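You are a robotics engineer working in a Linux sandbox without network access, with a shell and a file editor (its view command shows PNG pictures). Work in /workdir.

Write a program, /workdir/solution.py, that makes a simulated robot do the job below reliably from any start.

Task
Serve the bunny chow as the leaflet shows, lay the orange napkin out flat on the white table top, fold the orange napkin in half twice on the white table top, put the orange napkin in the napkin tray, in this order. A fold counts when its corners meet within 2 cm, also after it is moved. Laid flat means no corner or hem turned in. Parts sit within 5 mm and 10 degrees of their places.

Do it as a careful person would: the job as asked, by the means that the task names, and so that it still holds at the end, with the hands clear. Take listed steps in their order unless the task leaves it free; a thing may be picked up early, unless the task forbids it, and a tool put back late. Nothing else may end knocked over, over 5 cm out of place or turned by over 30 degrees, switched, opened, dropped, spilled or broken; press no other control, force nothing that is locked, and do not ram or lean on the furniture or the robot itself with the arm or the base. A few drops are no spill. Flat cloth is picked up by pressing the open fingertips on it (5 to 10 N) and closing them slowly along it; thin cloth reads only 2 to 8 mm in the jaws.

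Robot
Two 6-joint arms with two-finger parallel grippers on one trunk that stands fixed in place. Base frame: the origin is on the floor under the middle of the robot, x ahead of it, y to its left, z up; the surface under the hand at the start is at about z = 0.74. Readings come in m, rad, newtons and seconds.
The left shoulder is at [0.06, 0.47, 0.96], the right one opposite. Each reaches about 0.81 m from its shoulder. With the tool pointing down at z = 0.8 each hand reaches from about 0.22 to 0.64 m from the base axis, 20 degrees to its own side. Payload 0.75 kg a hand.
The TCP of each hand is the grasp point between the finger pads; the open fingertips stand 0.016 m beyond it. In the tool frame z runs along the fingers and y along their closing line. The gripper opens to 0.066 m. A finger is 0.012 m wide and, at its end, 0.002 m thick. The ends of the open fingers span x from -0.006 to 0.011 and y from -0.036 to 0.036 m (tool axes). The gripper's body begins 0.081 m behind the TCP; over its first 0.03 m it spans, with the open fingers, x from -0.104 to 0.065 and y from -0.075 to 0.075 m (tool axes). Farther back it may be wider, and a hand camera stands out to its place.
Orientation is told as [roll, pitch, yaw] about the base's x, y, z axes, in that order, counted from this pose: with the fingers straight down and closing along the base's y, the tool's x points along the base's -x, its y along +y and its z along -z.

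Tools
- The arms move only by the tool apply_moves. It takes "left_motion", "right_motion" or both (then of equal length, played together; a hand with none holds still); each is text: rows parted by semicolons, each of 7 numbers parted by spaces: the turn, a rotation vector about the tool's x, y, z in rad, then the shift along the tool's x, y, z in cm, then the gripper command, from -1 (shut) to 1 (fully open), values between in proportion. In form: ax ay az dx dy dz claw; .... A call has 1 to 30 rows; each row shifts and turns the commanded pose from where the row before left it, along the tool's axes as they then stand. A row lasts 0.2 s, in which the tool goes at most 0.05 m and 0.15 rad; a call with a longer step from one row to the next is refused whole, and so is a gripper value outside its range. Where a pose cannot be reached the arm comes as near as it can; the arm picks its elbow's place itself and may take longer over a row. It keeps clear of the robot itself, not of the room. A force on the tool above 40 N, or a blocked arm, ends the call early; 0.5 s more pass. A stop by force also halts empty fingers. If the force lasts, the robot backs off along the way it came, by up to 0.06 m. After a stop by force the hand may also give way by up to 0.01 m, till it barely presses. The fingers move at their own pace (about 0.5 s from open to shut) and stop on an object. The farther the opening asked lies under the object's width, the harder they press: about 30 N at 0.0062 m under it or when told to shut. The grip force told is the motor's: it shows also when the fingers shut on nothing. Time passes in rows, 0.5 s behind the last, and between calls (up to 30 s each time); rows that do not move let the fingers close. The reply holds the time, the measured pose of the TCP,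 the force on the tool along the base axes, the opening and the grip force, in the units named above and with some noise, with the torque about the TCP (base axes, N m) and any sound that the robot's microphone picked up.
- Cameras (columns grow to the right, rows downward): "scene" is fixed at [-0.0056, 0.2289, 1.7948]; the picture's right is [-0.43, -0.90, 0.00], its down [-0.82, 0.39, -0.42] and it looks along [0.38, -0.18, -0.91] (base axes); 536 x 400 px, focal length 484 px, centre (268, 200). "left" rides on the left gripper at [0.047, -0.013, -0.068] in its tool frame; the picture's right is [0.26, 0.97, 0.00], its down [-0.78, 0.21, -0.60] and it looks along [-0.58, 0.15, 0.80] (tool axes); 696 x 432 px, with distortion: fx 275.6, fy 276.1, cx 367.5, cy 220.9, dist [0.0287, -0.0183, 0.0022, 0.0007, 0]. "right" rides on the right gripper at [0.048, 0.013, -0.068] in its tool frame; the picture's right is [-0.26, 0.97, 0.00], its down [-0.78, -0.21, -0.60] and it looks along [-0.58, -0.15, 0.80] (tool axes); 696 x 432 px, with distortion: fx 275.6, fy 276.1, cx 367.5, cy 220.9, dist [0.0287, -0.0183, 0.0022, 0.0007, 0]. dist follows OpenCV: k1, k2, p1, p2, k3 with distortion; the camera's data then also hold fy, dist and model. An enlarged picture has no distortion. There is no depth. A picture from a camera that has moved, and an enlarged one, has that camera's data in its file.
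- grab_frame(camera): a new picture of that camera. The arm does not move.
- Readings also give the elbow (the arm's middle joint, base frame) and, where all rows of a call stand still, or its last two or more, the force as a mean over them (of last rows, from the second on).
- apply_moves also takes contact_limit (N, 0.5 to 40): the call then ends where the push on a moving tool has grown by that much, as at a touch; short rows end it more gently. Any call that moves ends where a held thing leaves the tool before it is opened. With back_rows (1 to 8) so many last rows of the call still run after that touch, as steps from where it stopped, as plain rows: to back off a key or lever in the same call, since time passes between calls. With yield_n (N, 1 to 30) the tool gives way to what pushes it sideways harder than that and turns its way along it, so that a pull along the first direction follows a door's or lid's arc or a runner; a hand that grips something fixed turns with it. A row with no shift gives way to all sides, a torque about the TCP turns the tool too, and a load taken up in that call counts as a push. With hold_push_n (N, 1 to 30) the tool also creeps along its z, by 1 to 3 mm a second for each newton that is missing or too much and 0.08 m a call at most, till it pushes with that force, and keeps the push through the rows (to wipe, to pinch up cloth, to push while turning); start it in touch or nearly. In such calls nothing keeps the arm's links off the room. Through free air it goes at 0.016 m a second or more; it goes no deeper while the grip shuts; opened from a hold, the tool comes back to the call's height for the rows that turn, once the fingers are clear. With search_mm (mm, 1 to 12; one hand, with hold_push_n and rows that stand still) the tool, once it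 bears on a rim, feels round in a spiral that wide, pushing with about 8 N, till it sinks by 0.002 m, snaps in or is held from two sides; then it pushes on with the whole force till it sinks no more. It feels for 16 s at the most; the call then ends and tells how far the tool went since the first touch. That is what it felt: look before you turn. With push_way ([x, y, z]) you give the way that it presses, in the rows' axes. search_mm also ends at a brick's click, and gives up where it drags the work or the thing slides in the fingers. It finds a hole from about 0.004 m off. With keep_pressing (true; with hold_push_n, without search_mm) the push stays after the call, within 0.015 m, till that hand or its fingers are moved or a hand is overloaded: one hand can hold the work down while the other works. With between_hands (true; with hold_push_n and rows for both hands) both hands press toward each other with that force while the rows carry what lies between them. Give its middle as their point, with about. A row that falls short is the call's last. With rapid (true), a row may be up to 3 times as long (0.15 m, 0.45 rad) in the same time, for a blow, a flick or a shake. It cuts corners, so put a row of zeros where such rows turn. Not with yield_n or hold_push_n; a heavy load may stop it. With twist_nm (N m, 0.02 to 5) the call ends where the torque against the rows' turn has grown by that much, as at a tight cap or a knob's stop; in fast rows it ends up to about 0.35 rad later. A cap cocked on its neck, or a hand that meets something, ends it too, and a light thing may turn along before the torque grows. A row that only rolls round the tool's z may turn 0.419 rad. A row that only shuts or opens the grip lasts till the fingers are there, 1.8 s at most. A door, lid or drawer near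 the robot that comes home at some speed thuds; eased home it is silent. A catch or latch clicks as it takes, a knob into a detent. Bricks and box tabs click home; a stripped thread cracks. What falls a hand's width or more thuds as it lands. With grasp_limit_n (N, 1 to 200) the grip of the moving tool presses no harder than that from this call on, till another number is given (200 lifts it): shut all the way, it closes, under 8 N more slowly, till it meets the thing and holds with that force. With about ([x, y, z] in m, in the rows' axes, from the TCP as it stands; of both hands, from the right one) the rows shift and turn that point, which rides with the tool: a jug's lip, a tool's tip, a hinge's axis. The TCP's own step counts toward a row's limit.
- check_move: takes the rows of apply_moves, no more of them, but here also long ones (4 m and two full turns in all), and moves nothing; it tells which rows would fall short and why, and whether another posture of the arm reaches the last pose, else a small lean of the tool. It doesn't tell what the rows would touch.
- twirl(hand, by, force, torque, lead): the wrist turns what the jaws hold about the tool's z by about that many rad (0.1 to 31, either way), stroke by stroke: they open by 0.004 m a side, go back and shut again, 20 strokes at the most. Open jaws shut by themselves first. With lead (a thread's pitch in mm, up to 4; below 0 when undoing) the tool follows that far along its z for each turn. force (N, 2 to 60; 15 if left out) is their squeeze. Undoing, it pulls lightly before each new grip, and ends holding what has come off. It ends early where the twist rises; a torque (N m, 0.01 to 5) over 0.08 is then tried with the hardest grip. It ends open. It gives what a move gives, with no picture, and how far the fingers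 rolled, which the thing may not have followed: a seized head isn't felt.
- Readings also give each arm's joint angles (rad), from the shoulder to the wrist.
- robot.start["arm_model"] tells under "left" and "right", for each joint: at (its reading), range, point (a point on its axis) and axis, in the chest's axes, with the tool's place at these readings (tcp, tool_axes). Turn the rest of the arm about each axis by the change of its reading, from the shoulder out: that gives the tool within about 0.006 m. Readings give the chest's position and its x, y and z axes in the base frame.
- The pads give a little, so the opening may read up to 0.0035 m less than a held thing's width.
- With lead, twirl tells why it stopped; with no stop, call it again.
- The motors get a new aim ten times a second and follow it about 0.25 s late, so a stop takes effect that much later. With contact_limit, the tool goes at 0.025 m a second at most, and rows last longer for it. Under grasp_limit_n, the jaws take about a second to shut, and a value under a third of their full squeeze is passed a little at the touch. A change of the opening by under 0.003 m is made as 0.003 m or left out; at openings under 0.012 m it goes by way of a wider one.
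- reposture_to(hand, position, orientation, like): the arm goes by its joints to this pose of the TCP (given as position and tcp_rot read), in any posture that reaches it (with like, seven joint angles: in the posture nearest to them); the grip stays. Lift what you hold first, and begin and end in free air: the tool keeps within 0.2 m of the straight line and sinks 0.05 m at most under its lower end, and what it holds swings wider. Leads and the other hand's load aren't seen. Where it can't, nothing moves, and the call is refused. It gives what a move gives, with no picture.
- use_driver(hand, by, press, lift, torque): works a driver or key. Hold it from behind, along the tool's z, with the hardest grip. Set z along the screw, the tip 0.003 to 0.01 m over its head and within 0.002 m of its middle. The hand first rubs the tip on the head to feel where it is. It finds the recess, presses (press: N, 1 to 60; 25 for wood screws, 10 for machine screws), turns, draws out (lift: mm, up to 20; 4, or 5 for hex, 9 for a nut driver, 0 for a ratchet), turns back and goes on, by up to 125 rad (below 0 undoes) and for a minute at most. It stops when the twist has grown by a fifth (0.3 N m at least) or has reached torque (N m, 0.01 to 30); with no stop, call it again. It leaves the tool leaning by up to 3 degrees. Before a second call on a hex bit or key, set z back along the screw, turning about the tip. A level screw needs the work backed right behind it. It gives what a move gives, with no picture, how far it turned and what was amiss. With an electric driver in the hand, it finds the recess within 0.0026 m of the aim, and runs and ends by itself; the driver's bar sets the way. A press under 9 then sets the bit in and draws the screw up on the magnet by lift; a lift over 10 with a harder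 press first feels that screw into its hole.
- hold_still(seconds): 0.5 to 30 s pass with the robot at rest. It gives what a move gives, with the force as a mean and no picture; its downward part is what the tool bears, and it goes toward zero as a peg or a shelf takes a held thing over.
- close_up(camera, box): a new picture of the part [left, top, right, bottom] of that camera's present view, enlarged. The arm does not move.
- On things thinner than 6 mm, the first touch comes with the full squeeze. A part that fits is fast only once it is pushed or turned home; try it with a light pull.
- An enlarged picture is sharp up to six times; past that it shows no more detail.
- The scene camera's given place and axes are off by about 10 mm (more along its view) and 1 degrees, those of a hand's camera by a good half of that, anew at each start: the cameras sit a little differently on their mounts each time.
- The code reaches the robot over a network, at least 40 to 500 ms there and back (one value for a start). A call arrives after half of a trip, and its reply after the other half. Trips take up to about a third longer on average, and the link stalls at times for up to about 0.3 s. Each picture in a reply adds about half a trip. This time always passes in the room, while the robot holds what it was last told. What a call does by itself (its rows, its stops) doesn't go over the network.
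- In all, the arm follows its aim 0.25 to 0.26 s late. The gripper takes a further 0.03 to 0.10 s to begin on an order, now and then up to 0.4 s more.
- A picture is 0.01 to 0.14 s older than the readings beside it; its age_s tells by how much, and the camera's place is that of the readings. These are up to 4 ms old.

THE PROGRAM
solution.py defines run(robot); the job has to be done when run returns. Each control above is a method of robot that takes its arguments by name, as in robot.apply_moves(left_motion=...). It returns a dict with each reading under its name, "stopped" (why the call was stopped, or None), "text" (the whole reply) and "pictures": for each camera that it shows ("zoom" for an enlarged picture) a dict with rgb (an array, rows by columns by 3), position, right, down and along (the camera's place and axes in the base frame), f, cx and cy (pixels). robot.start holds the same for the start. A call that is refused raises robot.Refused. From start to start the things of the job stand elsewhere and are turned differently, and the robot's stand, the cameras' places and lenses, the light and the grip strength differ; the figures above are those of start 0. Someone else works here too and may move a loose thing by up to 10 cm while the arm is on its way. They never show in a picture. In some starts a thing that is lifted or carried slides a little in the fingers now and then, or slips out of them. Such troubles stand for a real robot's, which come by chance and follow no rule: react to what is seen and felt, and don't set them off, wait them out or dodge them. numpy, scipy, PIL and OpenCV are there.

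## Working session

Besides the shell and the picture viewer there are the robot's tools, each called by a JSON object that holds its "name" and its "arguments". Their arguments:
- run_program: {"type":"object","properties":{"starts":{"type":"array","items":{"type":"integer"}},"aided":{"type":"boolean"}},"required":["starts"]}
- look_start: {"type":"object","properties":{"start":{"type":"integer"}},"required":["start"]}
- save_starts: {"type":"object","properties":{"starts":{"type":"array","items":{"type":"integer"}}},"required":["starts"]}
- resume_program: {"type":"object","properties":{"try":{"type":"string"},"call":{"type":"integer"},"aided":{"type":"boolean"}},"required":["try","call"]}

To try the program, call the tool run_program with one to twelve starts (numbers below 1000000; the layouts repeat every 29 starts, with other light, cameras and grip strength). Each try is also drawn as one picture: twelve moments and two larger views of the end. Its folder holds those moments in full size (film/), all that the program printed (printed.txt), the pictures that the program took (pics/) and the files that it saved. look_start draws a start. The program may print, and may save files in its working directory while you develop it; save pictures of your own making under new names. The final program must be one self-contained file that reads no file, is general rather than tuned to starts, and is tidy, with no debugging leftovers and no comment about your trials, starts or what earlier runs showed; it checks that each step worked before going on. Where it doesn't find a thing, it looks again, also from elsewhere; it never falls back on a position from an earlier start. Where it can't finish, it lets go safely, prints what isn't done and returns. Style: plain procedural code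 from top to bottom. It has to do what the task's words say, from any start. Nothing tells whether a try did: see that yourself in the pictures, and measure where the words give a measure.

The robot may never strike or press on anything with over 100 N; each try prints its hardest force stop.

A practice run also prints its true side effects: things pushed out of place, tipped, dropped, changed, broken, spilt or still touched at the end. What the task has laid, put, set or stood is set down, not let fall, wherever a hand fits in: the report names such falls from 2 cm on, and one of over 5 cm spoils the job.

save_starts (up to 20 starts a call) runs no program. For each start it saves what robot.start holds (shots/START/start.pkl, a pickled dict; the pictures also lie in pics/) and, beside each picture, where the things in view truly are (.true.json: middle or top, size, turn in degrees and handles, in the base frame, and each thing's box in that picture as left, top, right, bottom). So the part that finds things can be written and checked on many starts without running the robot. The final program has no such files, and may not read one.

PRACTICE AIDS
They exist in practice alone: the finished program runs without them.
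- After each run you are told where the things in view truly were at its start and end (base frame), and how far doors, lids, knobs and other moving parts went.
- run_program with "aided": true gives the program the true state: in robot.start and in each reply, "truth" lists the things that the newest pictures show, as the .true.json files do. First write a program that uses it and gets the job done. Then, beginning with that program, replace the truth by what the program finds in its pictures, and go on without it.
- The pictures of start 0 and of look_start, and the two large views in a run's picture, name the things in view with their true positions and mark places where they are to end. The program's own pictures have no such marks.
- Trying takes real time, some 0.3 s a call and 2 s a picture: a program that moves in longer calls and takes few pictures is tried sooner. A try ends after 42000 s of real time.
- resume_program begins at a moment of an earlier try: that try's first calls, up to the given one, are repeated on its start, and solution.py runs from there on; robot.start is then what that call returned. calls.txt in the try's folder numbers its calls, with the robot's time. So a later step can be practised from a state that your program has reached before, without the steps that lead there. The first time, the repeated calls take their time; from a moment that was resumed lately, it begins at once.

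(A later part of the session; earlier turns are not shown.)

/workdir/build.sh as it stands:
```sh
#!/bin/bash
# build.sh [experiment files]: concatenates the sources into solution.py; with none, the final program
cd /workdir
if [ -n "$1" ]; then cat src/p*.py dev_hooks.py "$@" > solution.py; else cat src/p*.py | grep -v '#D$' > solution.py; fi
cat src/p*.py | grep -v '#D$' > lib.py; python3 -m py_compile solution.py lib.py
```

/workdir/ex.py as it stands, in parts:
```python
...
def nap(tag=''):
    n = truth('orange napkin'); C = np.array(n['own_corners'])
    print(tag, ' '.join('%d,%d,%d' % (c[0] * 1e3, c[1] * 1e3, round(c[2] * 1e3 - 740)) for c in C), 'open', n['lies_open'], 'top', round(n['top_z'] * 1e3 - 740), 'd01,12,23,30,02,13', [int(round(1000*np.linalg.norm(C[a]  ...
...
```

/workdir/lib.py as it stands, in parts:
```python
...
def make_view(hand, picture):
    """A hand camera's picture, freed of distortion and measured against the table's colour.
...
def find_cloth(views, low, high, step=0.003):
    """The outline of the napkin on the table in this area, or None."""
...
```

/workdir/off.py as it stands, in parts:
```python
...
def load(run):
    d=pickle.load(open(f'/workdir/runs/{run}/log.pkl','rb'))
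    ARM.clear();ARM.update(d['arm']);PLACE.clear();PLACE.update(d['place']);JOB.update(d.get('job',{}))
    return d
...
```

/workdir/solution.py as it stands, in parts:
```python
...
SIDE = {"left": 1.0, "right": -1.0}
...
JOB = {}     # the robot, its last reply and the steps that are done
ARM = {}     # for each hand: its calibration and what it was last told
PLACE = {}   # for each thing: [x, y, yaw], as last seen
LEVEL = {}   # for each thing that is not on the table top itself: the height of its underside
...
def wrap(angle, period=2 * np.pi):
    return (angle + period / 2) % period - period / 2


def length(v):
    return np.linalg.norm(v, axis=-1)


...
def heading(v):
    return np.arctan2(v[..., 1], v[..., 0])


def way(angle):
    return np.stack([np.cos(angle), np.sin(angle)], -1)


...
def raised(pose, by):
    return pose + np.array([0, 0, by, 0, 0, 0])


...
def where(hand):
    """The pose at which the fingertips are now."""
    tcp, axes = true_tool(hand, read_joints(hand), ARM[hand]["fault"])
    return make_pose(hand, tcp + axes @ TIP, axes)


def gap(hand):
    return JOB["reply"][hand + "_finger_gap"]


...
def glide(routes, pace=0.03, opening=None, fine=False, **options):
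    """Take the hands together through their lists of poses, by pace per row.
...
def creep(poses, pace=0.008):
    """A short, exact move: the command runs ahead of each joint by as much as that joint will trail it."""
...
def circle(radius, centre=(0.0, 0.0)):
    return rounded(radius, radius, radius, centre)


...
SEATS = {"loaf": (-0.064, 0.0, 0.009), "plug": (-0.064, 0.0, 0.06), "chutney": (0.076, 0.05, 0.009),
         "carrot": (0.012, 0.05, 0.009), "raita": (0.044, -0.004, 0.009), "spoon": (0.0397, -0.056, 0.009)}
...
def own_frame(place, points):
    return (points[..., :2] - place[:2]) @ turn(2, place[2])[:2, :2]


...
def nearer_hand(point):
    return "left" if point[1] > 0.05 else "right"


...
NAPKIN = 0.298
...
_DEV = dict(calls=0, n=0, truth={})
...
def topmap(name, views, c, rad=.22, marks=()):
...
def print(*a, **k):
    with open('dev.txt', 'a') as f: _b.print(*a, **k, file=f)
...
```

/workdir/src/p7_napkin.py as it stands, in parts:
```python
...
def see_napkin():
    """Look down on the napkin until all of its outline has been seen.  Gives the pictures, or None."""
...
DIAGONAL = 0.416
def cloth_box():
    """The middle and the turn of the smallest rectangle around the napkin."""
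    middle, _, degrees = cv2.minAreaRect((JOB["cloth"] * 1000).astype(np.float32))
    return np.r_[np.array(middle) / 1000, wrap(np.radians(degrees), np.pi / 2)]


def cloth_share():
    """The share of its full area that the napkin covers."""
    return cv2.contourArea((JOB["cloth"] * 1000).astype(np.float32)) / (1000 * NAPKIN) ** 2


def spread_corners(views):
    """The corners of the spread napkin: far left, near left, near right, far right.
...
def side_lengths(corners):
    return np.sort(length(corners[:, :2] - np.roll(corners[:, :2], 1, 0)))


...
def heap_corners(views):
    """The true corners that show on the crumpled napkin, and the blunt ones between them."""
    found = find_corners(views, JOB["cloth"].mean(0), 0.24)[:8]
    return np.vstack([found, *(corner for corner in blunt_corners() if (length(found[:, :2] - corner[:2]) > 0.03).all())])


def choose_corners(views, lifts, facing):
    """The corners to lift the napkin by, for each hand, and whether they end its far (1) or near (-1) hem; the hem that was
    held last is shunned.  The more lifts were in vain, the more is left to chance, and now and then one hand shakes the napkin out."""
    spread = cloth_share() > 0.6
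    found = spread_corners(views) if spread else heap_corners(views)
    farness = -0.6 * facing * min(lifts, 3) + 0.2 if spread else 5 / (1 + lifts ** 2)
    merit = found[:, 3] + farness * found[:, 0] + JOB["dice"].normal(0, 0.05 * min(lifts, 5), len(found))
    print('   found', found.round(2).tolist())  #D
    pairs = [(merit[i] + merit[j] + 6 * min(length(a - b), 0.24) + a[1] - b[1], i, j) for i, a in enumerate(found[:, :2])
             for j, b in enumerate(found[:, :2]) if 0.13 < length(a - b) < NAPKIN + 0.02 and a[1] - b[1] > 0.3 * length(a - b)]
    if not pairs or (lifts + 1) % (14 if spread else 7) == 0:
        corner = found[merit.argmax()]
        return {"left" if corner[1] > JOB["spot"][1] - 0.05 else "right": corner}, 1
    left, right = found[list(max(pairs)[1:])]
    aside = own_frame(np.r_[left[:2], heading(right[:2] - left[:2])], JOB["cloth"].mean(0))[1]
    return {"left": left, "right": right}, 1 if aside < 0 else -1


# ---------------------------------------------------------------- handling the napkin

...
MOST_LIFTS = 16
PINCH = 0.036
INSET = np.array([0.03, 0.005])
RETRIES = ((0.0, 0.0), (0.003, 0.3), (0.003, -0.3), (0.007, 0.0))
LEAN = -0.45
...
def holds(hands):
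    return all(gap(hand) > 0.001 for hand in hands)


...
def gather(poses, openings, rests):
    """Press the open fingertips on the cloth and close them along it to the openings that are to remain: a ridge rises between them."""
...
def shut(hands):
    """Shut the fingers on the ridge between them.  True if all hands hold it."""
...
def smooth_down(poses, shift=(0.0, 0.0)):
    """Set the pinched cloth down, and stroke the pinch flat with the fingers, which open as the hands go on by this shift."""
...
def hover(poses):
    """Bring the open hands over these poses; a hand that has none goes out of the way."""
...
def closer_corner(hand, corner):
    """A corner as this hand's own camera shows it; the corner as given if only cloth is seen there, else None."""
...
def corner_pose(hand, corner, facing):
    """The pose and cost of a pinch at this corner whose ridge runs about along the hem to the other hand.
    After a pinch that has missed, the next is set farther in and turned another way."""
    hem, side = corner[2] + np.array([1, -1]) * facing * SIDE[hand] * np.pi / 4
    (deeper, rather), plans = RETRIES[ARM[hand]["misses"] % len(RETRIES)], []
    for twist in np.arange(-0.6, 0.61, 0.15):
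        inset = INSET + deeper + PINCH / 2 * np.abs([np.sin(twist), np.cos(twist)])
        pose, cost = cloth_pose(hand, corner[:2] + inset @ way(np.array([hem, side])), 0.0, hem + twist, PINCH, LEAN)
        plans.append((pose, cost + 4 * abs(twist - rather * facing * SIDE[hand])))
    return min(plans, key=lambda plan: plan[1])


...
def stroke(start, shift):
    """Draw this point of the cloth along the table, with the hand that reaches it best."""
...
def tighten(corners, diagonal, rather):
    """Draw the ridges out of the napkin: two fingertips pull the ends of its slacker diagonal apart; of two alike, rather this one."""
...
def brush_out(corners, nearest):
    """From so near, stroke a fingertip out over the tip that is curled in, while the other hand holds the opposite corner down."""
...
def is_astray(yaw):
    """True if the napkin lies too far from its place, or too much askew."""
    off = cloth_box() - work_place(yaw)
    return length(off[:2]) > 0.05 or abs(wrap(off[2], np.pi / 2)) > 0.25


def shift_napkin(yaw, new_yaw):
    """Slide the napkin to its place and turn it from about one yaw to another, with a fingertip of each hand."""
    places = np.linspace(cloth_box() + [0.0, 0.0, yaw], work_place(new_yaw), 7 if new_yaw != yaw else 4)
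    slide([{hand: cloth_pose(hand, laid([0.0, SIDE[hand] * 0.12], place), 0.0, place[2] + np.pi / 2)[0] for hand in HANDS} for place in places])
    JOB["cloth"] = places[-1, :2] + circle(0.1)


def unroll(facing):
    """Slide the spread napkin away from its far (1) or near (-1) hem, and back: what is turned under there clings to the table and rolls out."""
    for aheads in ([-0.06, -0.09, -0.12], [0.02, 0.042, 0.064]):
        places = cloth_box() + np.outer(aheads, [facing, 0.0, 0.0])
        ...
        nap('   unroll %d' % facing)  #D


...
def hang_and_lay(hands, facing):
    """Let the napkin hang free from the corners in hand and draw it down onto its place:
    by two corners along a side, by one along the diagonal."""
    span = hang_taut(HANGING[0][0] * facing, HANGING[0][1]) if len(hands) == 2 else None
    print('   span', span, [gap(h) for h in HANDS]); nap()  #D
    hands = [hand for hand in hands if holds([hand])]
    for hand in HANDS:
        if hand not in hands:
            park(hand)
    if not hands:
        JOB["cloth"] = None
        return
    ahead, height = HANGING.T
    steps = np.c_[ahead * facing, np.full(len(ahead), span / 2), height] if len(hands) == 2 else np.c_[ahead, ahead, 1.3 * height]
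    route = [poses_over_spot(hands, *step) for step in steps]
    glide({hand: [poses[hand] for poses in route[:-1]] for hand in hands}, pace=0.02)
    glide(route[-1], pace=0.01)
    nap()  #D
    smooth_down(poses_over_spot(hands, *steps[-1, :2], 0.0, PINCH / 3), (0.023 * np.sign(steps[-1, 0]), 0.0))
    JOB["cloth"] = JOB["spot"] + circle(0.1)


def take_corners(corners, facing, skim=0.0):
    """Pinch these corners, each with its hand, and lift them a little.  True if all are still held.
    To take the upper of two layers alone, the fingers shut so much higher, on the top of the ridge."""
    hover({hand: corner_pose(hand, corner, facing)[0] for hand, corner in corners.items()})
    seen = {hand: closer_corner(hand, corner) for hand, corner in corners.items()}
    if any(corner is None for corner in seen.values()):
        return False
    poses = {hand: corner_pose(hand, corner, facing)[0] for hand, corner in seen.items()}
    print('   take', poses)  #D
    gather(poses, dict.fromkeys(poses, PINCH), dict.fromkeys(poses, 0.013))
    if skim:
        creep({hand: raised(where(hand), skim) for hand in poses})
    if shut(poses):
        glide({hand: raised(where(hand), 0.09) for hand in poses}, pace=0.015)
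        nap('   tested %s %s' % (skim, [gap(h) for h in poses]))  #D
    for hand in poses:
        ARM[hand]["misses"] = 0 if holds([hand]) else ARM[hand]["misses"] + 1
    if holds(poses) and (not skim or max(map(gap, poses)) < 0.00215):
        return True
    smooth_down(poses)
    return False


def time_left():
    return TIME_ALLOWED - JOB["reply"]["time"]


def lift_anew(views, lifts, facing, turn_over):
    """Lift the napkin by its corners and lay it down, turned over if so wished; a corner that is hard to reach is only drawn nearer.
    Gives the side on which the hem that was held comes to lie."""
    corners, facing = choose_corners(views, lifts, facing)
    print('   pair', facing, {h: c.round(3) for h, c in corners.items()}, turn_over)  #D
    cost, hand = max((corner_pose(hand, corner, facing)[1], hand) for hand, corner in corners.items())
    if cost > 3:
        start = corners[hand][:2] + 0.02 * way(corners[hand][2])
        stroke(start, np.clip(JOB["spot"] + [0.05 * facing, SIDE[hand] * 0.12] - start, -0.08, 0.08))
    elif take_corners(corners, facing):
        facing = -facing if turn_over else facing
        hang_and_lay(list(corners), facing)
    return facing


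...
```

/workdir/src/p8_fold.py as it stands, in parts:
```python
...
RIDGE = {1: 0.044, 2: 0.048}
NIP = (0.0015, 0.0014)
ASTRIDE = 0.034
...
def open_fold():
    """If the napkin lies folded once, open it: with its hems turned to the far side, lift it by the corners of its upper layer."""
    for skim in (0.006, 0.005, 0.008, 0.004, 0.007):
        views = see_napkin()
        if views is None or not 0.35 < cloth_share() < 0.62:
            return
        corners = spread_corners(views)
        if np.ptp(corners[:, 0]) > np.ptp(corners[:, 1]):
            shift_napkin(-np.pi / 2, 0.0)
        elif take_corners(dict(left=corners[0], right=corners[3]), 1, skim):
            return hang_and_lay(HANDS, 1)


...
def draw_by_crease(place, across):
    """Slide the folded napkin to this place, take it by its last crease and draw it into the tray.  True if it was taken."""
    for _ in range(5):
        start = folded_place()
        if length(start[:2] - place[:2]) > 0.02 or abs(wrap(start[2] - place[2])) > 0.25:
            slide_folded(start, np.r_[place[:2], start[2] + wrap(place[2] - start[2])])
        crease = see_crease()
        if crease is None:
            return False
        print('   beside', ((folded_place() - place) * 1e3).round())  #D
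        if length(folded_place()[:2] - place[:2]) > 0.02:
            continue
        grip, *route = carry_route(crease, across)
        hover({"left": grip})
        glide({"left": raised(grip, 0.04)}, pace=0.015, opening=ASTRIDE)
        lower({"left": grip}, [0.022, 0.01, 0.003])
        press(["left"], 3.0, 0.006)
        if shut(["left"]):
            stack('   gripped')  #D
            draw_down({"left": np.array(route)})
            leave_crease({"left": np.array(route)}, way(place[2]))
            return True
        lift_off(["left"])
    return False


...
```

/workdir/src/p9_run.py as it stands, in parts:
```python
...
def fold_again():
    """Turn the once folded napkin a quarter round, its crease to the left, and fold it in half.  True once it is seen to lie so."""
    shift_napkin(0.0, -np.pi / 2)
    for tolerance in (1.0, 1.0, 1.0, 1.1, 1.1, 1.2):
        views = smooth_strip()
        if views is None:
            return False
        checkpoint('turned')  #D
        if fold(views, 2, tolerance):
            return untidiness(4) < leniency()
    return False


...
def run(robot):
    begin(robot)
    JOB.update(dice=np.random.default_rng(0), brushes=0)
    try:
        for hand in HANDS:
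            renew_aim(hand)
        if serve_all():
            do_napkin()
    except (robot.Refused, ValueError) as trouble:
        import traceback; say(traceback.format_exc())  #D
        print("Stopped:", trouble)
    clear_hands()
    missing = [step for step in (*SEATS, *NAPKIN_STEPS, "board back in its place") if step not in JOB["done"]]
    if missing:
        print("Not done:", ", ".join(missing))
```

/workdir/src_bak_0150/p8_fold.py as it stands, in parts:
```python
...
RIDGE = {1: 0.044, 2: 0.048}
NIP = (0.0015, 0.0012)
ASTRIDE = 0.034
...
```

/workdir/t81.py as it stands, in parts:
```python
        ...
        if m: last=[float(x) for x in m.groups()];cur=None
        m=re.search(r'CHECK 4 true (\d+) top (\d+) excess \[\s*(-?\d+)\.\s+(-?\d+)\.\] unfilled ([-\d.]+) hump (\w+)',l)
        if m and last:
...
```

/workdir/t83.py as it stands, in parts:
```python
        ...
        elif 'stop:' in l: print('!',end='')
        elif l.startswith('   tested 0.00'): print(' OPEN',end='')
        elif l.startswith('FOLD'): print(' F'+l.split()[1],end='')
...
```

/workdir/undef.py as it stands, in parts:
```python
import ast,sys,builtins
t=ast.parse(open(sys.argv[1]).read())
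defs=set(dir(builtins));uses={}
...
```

View /workdir/v/a.png

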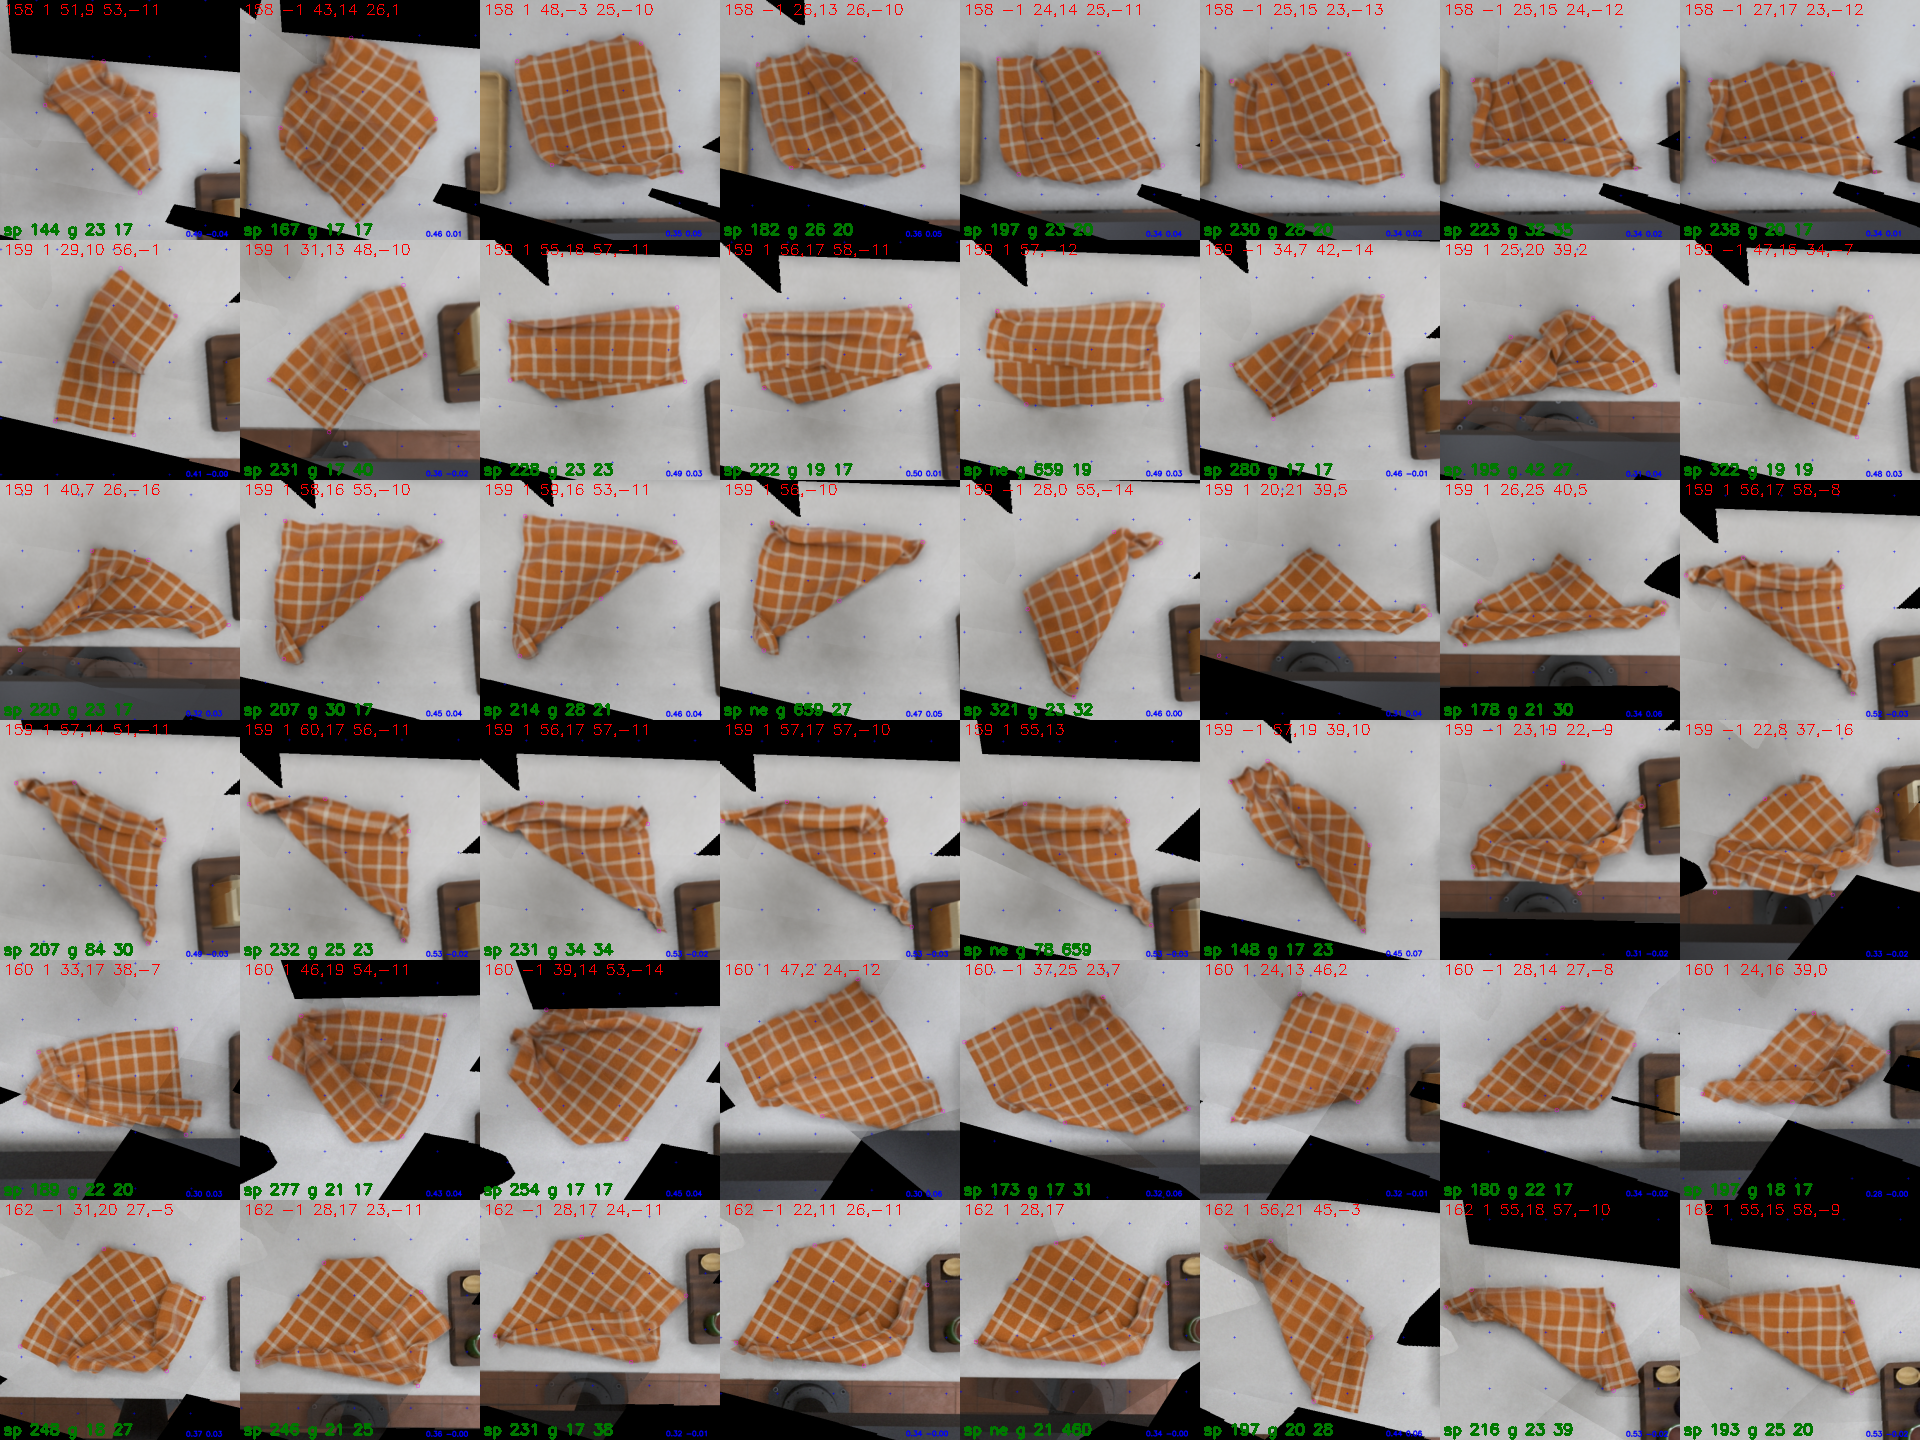

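```bash
cd /workdir && for f in $(grep -l "^DRESS\|dress" runs/19[3-9]_*/dev.txt runs/20[01]_*/dev.txt); do echo -n "${f:5:12} "; grep -E "^CHECK 4|^DRESS|^TRAY" $f | sed -E 's/ rel .*//; s/CHECK 4 true/T/; s/top [0-9]+ excess//; s/unfilled 0./u/; s/hump /h/' | tr -d '.[]' | tr -s ' ' | tr '\n' '|'; echo; done; for f in runs/19[5-9]_*/dev.txt runs/200_*/dev.txt; do grep -E "^CHECK|^TRAY|^FOLD" $f | sed -E 's/ rel .*//; s/^FOLD.*/F/; s/CHECK 4 true/T/; s/^CHECK 2.*/c/; s/top [0-9]+ excess//; s/unfilled 0./u/; s/hump /h/' | tr -d '.[]' | tr -s ' ' | tr '\n' '|' | grep -oE "T [0-9][^|]*\|T [0-9].*" | sed "s,^,${f:5:12} ,"; done
```

```text
197_start100 T 12 -1 5 u047 h9|DRESS True 68|T 11 1 3 u034 h11|
197_start110 T 7 1 2 u039 h11|DRESS True 68|T 7 0 3 u041 h10|
197_start118 T 21 5 9 u077 h10|DRESS True 58|T 22 5 7 u057 h10|TRAY max 13|
197_start120 T 11 -1 0 u033 h12|DRESS True 60|T 10 -1 5 u043 h5|TRAY max 7|
197_start98/ T 10 -1 3 u038 h13|DRESS True 69|T 10 -1 6 u041 h8|
198_start102 T 22 3 9 u069 h10|DRESS True|T 22 2 11 u075 h12|DRESS True|T 21 1 9 u059 h12|TRAY max 20|
198_start106 T 55 7 7 u092 h13|DRESS True|T 55 7 21 u110 h11|DRESS True|T 55 9 23 u125 h12|TRAY max 43|TRAY max 46|
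198_start112 T 34 5 14 u100 h13|DRESS True|T 32 7 13 u076 h12|DRESS True|T 32 7 15 u082 h13|TRAY max 28|
197_start100 T 12 -1 5 u047 h9|T 11 1 3 u034 h11|
197_start110 T 7 1 2 u039 h11|T 7 0 3 u041 h10|
197_start118 T 21 5 9 u077 h10|T 22 5 7 u057 h10|TRAY max 13|
197_start120 T 11 -1 0 u033 h12|T 10 -1 5 u043 h5|TRAY max 7|
197_start98/ T 10 -1 3 u038 h13|T 10 -1 6 u041 h8|
198_start102 T 22 3 9 u069 h10|T 22 2 11 u075 h12|T 21 1 9 u059 h12|TRAY max 20|
198_start106 T 55 7 7 u092 h13|T 55 7 21 u110 h11|T 55 9 23 u125 h12|TRAY max 43|TRAY max 46|
198_start112 T 34 5 14 u100 h13|T 32 7 13 u076 h12|T 32 7 15 u082 h13|TRAY max 28|
grep: runs/200_*/dev.txt: No such file or directory
```

```bash
cd /workdir && python3 - <<'E'
import re
p='src/p7_napkin.py';s=open(p).read()
a=s.index('def choose_corners');b=s.index('# ---------------------------------------------------------------- handling the napkin')
s=s[:a]+s[b:]
s=s.replace('RETRIES = ((0.0, 0.0), (0.003, 0.3), (0.003, -0.3), (0.007, 0.0))','''# For a pinch after so many misses: how much farther in it is set, how it is turned, and how high it skims the top layer.
RETRIES = ((0.0, 0.0, 0.006), (0.003, 0.3, 0.005), (0.003, -0.3, 0.008), (0.007, 0.0, 0.004))''')
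s=s.replace("(deeper, rather), plans = RETRIES","(deeper, rather, _), plans = RETRIES")
s=s.replace('''    JOB["cloth"] = JOB["spot"] + circle(0.1)

''','''    JOB.update(cloth=JOB["spot"] + circle(0.1), held=[pose[:2] for pose in route[-1].values()], facing=facing, handled=True)

''')
a=s.index('def take_corners');b=s.index('def time_left')
s=s[:a]+'''def take_corners(corners, facing, top_only):
    """Pinch these corners, each with its hand, and lift them a little.  True if all are still held.
    To take the top layer only, the fingers shut a little higher, on the crest of the ridge."""
    hover({hand: corner_pose(hand, corner, facing)[0] for hand, corner in corners.items()})
    seen = {hand: closer_corner(hand, corner) for hand, corner in corners.items()}
    if any(corner is None for corner in seen.values()):
        return False
    poses = {hand: corner_pose(hand, corner, facing)[0] for hand, corner in seen.items()}
    gather(poses, dict.fromkeys(poses, PINCH), dict.fromkeys(poses, 0.013))
    if top_only:
        creep({hand: raised(where(hand), RETRIES[ARM[hand]["misses"] % len(RETRIES)][2]) for hand in poses})
    if shut(poses):
        glide({hand: raised(where(hand), 0.09) for hand in poses}, pace=0.015)
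    nap('   tested %s %s %s' % (top_only, [gap(h) for h in poses], [ARM[h]['misses'] for h in poses]))  #D
    for hand in poses:
        taken = holds([hand]) and (gap(hand) < 0.00235 or not top_only)
        ARM[hand]["misses"] = 0 if taken else ARM[hand]["misses"] + 1
    if not any(ARM[hand]["misses"] for hand in poses):
        return True
    smooth_down(poses)
    return False


'''+s[b:]
a=s.index('def lift_anew')
s=s[:a]+'''def corner_pairs(found, lifts):
    """The pairs of these corners that the hands may take, as (merit, corners, whether they end a far (1) or near (-1) hem).  At first the far
    ones are best; later, those whose hems run towards each other and that were not held last.  Lifts in vain leave more to chance."""
    stale = np.array([any(length(corner[:2] - point) < 0.08 for point in JOB["held"]) for corner in found])
    farness, alignment = (0.4, 0.8) if JOB["held"] else (5 / (1 + lifts ** 2), 0.0)
    merits = found[:, 3] + farness * found[:, 0] - 0.3 * stale + JOB["dice"].normal(0, 0.025 * lifts, len(found))
    pairs = []
    for pair in np.argwhere(found[:, None, 1] > found[:, 1]):
        left, right = found[pair]
        span, across = length(right[:2] - left[:2]), heading(right[:2] - left[:2])
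        if 0.125 < span < NAPKIN + 0.02 and np.sin(across) < -0.3:
            facing = 1 if own_frame(np.r_[left[:2], across], JOB["cloth"].mean(0))[1] < 0 else -1
            askew = np.abs(wrap(found[pair, 2] + facing * np.array([1, -1]) * np.pi / 4 - across - [0, np.pi])) @ found[pair, 3]
            merit = merits[pair].sum() + 6 * min(span, 0.24) + left[1] - right[1] - alignment * askew - 1.5 * stale[pair].all()
            pairs.append((merit, dict(left=left, right=right), facing))
    return sorted(pairs, key=lambda pair: -pair[0])


def lift_anew(views, lifts, turn_over):
    """Lift the napkin by two corners, or by one if it is balled up, and lay it down, turned over if so wished.
    A corner that is hard to reach is only drawn nearer."""
    found, plans = spread_corners(views) if cloth_share() > 0.76 else heap_corners(views), []
    print('   found', found.round(2).tolist())  #D
    for merit, corners, facing in corner_pairs(found, lifts)[:4] or [(0.0, {nearer_hand(found[0]): found[0]}, 1)]:
        cost, hand = max((corner_pose(hand, corner, facing)[1], hand) for hand, corner in corners.items())
        plans.append((merit - 0.5 * bool(cost > 3 and JOB["held"]), corners, facing, cost, hand))
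    _, corners, facing, cost, hand = max(plans, key=lambda plan: plan[0])
    print('   pair', facing, {h: c.round(3) for h, c in corners.items()}, turn_over)  #D
    if cost > 3:
        start = corners[hand][:2] + 0.02 * way(corners[hand][2])
        stroke(start, np.clip(JOB["spot"] + [0.05 * facing, SIDE[hand] * 0.12] - start, -0.08, 0.08))
    elif take_corners(corners, facing, JOB["handled"] and sum(ARM[hand]["misses"] for hand in corners) < 3):
        hang_and_lay(list(corners), -facing if turn_over else facing)


def lay_flat():
    """Spread the napkin on its place.  Gives the pictures in which it is seen to lie flat there, or None.
    A corner that stays turned in is dragged open when the napkin is laid down on its other face."""
    pulls, brushes, lifts, JOB["held"] = 0, 0, 0, []
    while lifts < MOST_LIFTS and time_left() > 0:
        views = see_napkin()
        if views is None:
            return None
        corners, share = spread_corners(views), cloth_share()
        slack, shortest = DIAGONAL - length(corners[:2, :2] - corners[2:, :2]).min(), side_lengths(corners)[0]
        taut, curled = share > 0.935 - 0.004 * pulls and slack < 0.01 + 0.002 * pulls, corners[:, 3].min() == 0
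        turned_in = curled or shortest < 0.2855
        stubborn = (taut and curled) or pulls > (4 + brushes if shortest > 0.275 else 2)
        nap('LAY share %.3f slack %.0f side %.0f %s' % (share, slack * 1e3, shortest * 1e3, corners[:, 3].round(2))); topmap('lay', views, cloth_box()[:2], marks=corners[:, :2])  #D
        pulls += 1
        if share > 0.76 and pulls < 7 and is_astray(0.0):
            shift_napkin(0.0, 0.0)
        elif taut and not turned_in:
            return views
        elif taut and curled and shortest > 0.277 and brushes < 2:
            print('   brush', JOB['reply']['time'])  #D
            brush_out(corners, (0.02, 0.008)[brushes])
            brushes += 1
        elif turned_in and share > 0.83 and pulls == 3 and not brushes:
            unroll(JOB["facing"])
        elif share > min(0.74 + 0.03 * pulls, 0.88) and not stubborn:
            tighten(corners, DIAGONAL, pulls % 2)
        else:
            lift_anew(views, lifts, curled and share > 0.85)
            pulls, brushes, lifts = 0, 0, lifts + 1
    return None
'''
open(p,'w').write(s)
p='src/p8_fold.py';s=open(p).read()
s=s.replace("    for skim in (0.006, 0.005, 0.008, 0.004, 0.007):\n","    for _ in range(5):\n").replace("right=corners[3]), 1, skim)","right=corners[3]), 1, True)")
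s=s.replace("NIP = (0.0015, 0.0014)","NIP = (0.0015, 0.0012)")
open(p,'w').write(s)
p='src/p9_run.py';s=open(p).read()
s=s.replace("brushes=0)","facing=1, handled=False)").replace("(1.0, 1.0, 1.0, 1.1, 1.1, 1.2)","(1.0, 1.0, 1.0)")
open(p,'w').write(s)
E
cat > e86.py <<'E'
TIME_ALLOWED=1400.
def leniency(): return 1.0
_srv=serve
def serve(name):
    near=[n for n in SEATS if n in PLACE and n not in LEVEL and PLACE[n][1]>-0.23]
    if name in near and name!='plug': _srv(name)
    return True
def seat_truth(n): pass
_fa=fold_again
def fold_again():
    _fa();return False
_ss=smooth_strip
def smooth_strip(): return _ss() if time_left()>60 else None
_of=open_fold
def open_fold():
    global TIME_ALLOWED
    if time_left()>100: _of()
    else: TIME_ALLOWED=0
_fo=fold
def fold(views,layers,tol): return _fo(views,layers,tol) if layers==2 or time_left()>150 else globals().update(TIME_ALLOWED=0)
def put_in_tray(): return False
_sb=slide_board
def slide_board(t): return _sb(t) if 'room' not in _DEV.get('cks',{}) else False
def clear_hands(): pass
E
sed -i "s/elif l.startswith('   tested 0.00'): print(' OPEN',end='')/elif l.startswith('   tested'): print('['+'^'*('True' in l)+','.join('%d'%round(float(x)*1e4) for x in re.search(r'\\\\[(.*?)\\\\]',l)[1].split(','))+']',end='')/" t83.py; grep -n tested t83.py
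grep -n "def nearer_hand" -A3 src/*.py | cut -d- -f3-; grep -n "^LEVEL\|LEVEL =" src/*.py; grep -n "def on_board" -A3 src/*.py| cut -d- -f3-
./build.sh ex.py e86.py && python3 undef.py solution.py
python3 - <<'E'
import json,glob
for s in range(29):
    fs=[f for k in range(s,200,29) for f in glob.glob('/workdir/shots/%d/pics/*scene*.true.json'%k)]
    if not fs: continue
    T=json.load(open(fs[0]));T=T['things'] if isinstance(T,dict) and 'things' in T else T
    print(s,[(t['name'].split()[-1][:4],round(t['centre'][1],2)) for t in T if 'centre' in t and any(w in t['name'] for w in('board','loaf','plug','spoon','dish')) and t['centre'][1]>-.23])
E
```

```text
14:        elif l.startswith('   tested'): print('['+'^'*('True' in l)+','.join('%d'%round(float(x)*1e4) for x in re.search(r'\[(.*?)\]',l)[1].split(','))+']',end='')
src/p4_room.py:96:def nearer_hand(point):
    return "left" if point[1] > 0.05 else "right"


src/p1_arms.py:28:LEVEL = {}   # for each thing that is not on the table top itself: the height of its underside
src/p8_fold.py:14:TRAY_LEVEL = 0.011
src/p2_sight.py:385:def on_board():
    return [part for part in LEVEL if LEVEL[part] > 0]


undefined [('judge', 2258), ('report', 2362)]
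0 [('boar', -0.21), ('loaf', -0.1), ('plug', 0.01), ('spoo', -0.2), ('dish', -0.08)]
1 [('boar', -0.17), ('plug', 0.04), ('spoo', -0.12), ('dish', -0.06)]
2 [('boar', -0.22), ('loaf', -0.22), ('plug', -0.17), ('spoo', -0.01)]
3 [('boar', -0.2), ('plug', 0.0), ('spoo', -0.1), ('dish', -0.16)]
4 [('boar', -0.23), ('plug', -0.16), ('spoo', -0.05), ('dish', -0.03)]
5 [('spoo', -0.14)]
6 [('boar', -0.07), ('spoo', 0.02), ('dish', -0.19), ('dish', -0.09)]
7 [('boar', -0.08), ('plug', -0.17), ('spoo', 0.07), ('dish', -0.02)]
8 [('boar', -0.07), ('loaf', -0.17), ('spoo', -0.04), ('dish', -0.15)]
9 [('spoo', -0.15)]
10 [('boar', -0.12), ('loaf', -0.22), ('plug', 0.04), ('spoo', -0.04)]
11 [('boar', -0.17), ('loaf', -0.17), ('spoo', -0.03), ('dish', -0.13)]
12 [('spoo', -0.19)]
13 [('boar', -0.22), ('spoo', -0.1)]
14 [('boar', -0.11), ('plug', -0.08), ('spoo', 0.01), ('dish', -0.21)]
15 [('boar', -0.13), ('plug', -0.05), ('spoo', -0.13), ('dish', 0.07)]
16 [('boar', -0.0), ('loaf', -0.14), ('spoo', 0.08), ('dish', -0.04), ('dish', -0.23)]
17 [('boar', -0.02), ('loaf', -0.21), ('spoo', -0.01), ('dish', -0.2)]
18 [('boar', -0.12), ('loaf', -0.17), ('spoo', 0.04), ('dish', -0.13), ('dish', -0.08)]
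19 [('boar', -0.2), ('plug', 0.01), ('spoo', -0.15)]
20 [('boar', -0.21), ('plug', -0.2), ('spoo', -0.04)]
21 [('spoo', -0.06), ('dish', -0.09)]
22 [('spoo', -0.2)]
23 [('boar', -0.17), ('loaf', -0.21), ('plug', -0.22), ('spoo', -0.09)]
24 [('boar', -0.17), ('spoo', -0.12)]
25 [('boar', -0.18), ('plug', -0.17), ('spoo', -0.07), ('dish', -0.02)]
26 [('boar', -0.17), ('loaf', -0.09), ('dish', -0.18), ('dish', 0.01)]
27 [('loaf', -0.22), ('spoo', -0.06)]
28 [('boar', -0.23), ('spoo', -0.15), ('dish', -0.16)]
```

```bash
cd /workdir && sed -i 's/_srv/_srv2/g; s/-0.23/-0.195/; s/1400\./1300./' e86.py && ./build.sh ex.py e70.py e86.py && python3 undef.py solution.py && python3 - <<'E'
import pickle,numpy as np,time,glob
import lib as L
d=pickle.load(open('runs/202_start158/log.pkl','rb'))
ck=pickle.load(open('runs/202_start158/ck_room.pkl','rb'))
L.ARM.update(d['arm']);L.PLACE.update(ck['place']);L.JOB.update(d['job']);L.LEVEL.update(ck['level'])
log=d['log'];print(len(log))
calls=[]
L.stroke=lambda *a:print('stroke',a);L.take_corners=lambda c,f,t:print('take',{h:x.round(2) for h,x in c.items()},f,t)
L.JOB.update(handled=True,facing=1)
n=0
for i in range(len(log)-60,len(log)-20):
    if log[i]['hand']=='left'==log[i+1]['hand'] and log[i-1]['hand']=='right':
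        vs=[]
        for e in log[i:i+2]:
            L.JOB['reply']=e['reply'];L.ARM.update(e['arm']);vs.append(L.make_view('left',e['picture']))
        L.JOB['cloth']=L.find_cloth(vs,np.array([.12,-.3]),np.array([.7,.3]),.002)
        for held in ([],[np.array([.26,.1]),np.array([.26,-.08])]):
            L.JOB['held']=held;t=time.time();L.lift_anew(vs,2,False)
        print(round(L.cloth_share(),2),round(time.time()-t,2))
E
```

```text
undefined []Traceback (most recent call last):
  File "<stdin>", line 3, in <module>
FileNotFoundError: [Errno 2] No such file or directory: 'runs/202_start158/log.pkl'
```

```bash
cd /workdir && cat runs/202_start158/printed.txt | tail -3; ls runs/202_start158 | grep -v "^x" | head -20 | tr '\n' ' '; ls runs/202_start158/pics | tail -4; df -h . | tail -1; python3 - <<'E'
import pickle,numpy as np,time,glob,json,cv2
import lib as L
ck=pickle.load(open('runs/202_start158/ck_room.pkl','rb'))
L.ARM.update(ck['arm']);L.PLACE.update(ck['place']);L.JOB.update(ck['job']);L.LEVEL.update(ck['level'])
L.stroke=lambda *a:print('stroke',a);L.take_corners=lambda c,f,t:print('take',{h:x.round(2) for h,x in c.items()},f,t)
L.JOB.update(handled=True,facing=1)
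import re
F=[np.array(eval(l[9:])) for l in open('runs/202_start158/dev.txt') if l.startswith('   found')]
for f in F[:2]+F[-7:-2]+[F[0][:1]]:
    L.JOB['cloth']=f[:,:2].mean(0)+L.circle(.1);L.heap_corners=lambda v:f;print(f.tolist())
    for held in ([],[np.array([.27,.1]),np.array([.27,-.08])]):
        L.JOB['held']=held;t=time.time();L.lift_anew(None,2*len(held),False)
print(time.time()-t)
E
```

```text
calls.txt ck_flat.pkl ck_room.pkl ck_served.pkl ck_turned.pkl dev.txt film film.png pics printed.txt solution.py 994_right.json
994_right.png
995_right.json
995_right.png
/dev/vda        252G   21G   61G  26% /
[[0.47, -0.06, 1.76, 0.87], [0.45, 0.17, 4.48, 0.85], [0.31, 0.01, 0.56, 0.4], [0.29, 0.05, 0.56, 0.38], [0.53, 0.03, 2.8, 0.38], [0.32, 0.13, 5.28, 0.34]]
take {'left': array([0.45, 0.17, 4.48, 0.85]), 'right': array([ 0.47, -0.06,  1.76,  0.87])} 1 True
take {'left': array([0.45, 0.17, 4.48, 0.85]), 'right': array([ 0.47, -0.06,  1.76,  0.87])} 1 True
[[0.3, -0.08, 0.8, 0.93], [0.31, 0.07, 5.52, 0.9], [0.46, 0.06, 3.76, 0.79], [0.45, -0.08, 2.32, 0.74]]
take {'left': array([0.46, 0.06, 3.76, 0.79]), 'right': array([ 0.45, -0.08,  2.32,  0.74])} 1 True
take {'left': array([0.46, 0.06, 3.76, 0.79]), 'right': array([ 0.45, -0.08,  2.32,  0.74])} 1 True
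[[0.6, 0.02, 3.2, 0.0], [0.44, 0.15, 4.77, 0.0], [0.26, 0.01, 0.0, 0.89], [0.45, -0.13, 7.91, 0.0]]
stroke (array([0.5800341 , 0.01883252]), array([-0.08,  0.08]))
take {'left': array([0.44, 0.15, 4.77, 0.  ]), 'right': array([0.26, 0.01, 0.  , 0.89])} -1 True
[[0.45, 0.19, 4.16, 0.0], [0.27, 0.13, 5.73, 0.0], [0.25, -0.1, 0.96, 0.75], [0.48, -0.03, 8.88, 0.0]]
take {'left': array([0.45, 0.19, 4.16, 0.  ]), 'right': array([ 0.48, -0.03,  8.88,  0.  ])} 1 True
take {'left': array([0.45, 0.19, 4.16, 0.  ]), 'right': array([ 0.48, -0.03,  8.88,  0.  ])} 1 True
[[0.27, -0.11, 1.12, 0.78], [0.45, 0.19, -2.13, 0.12], [0.27, 0.13, -0.65, 0.08]]
take {'left': array([ 0.27,  0.13, -0.65,  0.08]), 'right': array([ 0.27, -0.11,  1.12,  0.78])} -1 True
take {'left': array([ 0.45,  0.19, -2.13,  0.12]), 'right': array([ 0.27,  0.13, -0.65,  0.08])} -1 True
[[0.44, 0.18, 3.92, 0.82], [0.25, -0.12, 1.28, 0.68], [0.45, -0.0, 2.54, 0.09], [0.24, 0.15, -0.62, 0.09]]
take {'left': array([0.44, 0.18, 3.92, 0.82]), 'right': array([ 0.45, -0.  ,  2.54,  0.09])} 1 True
take {'left': array([0.44, 0.18, 3.92, 0.82]), 'right': array([ 0.45, -0.  ,  2.54,  0.09])} 1 True
[[0.41, 0.17, 3.98, 0.0], [0.25, 0.16, 5.55, 0.0], [0.24, -0.13, 0.96, 0.68], [0.45, -0.04, 8.69, 0.0]]
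take {'left': array([0.41, 0.17, 3.98, 0.  ]), 'right': array([ 0.45, -0.04,  8.69,  0.  ])} 1 True
take {'left': array([ 0.45, -0.04,  8.69,  0.  ]), 'right': array([ 0.24, -0.13,  0.96,  0.68])} 1 True
[[0.47, -0.06, 1.76, 0.87]]
take {'right': array([ 0.47, -0.06,  1.76,  0.87])} 1 True
take {'right': array([ 0.47, -0.06,  1.76,  0.87])} 1 True
0.02963399887084961
```

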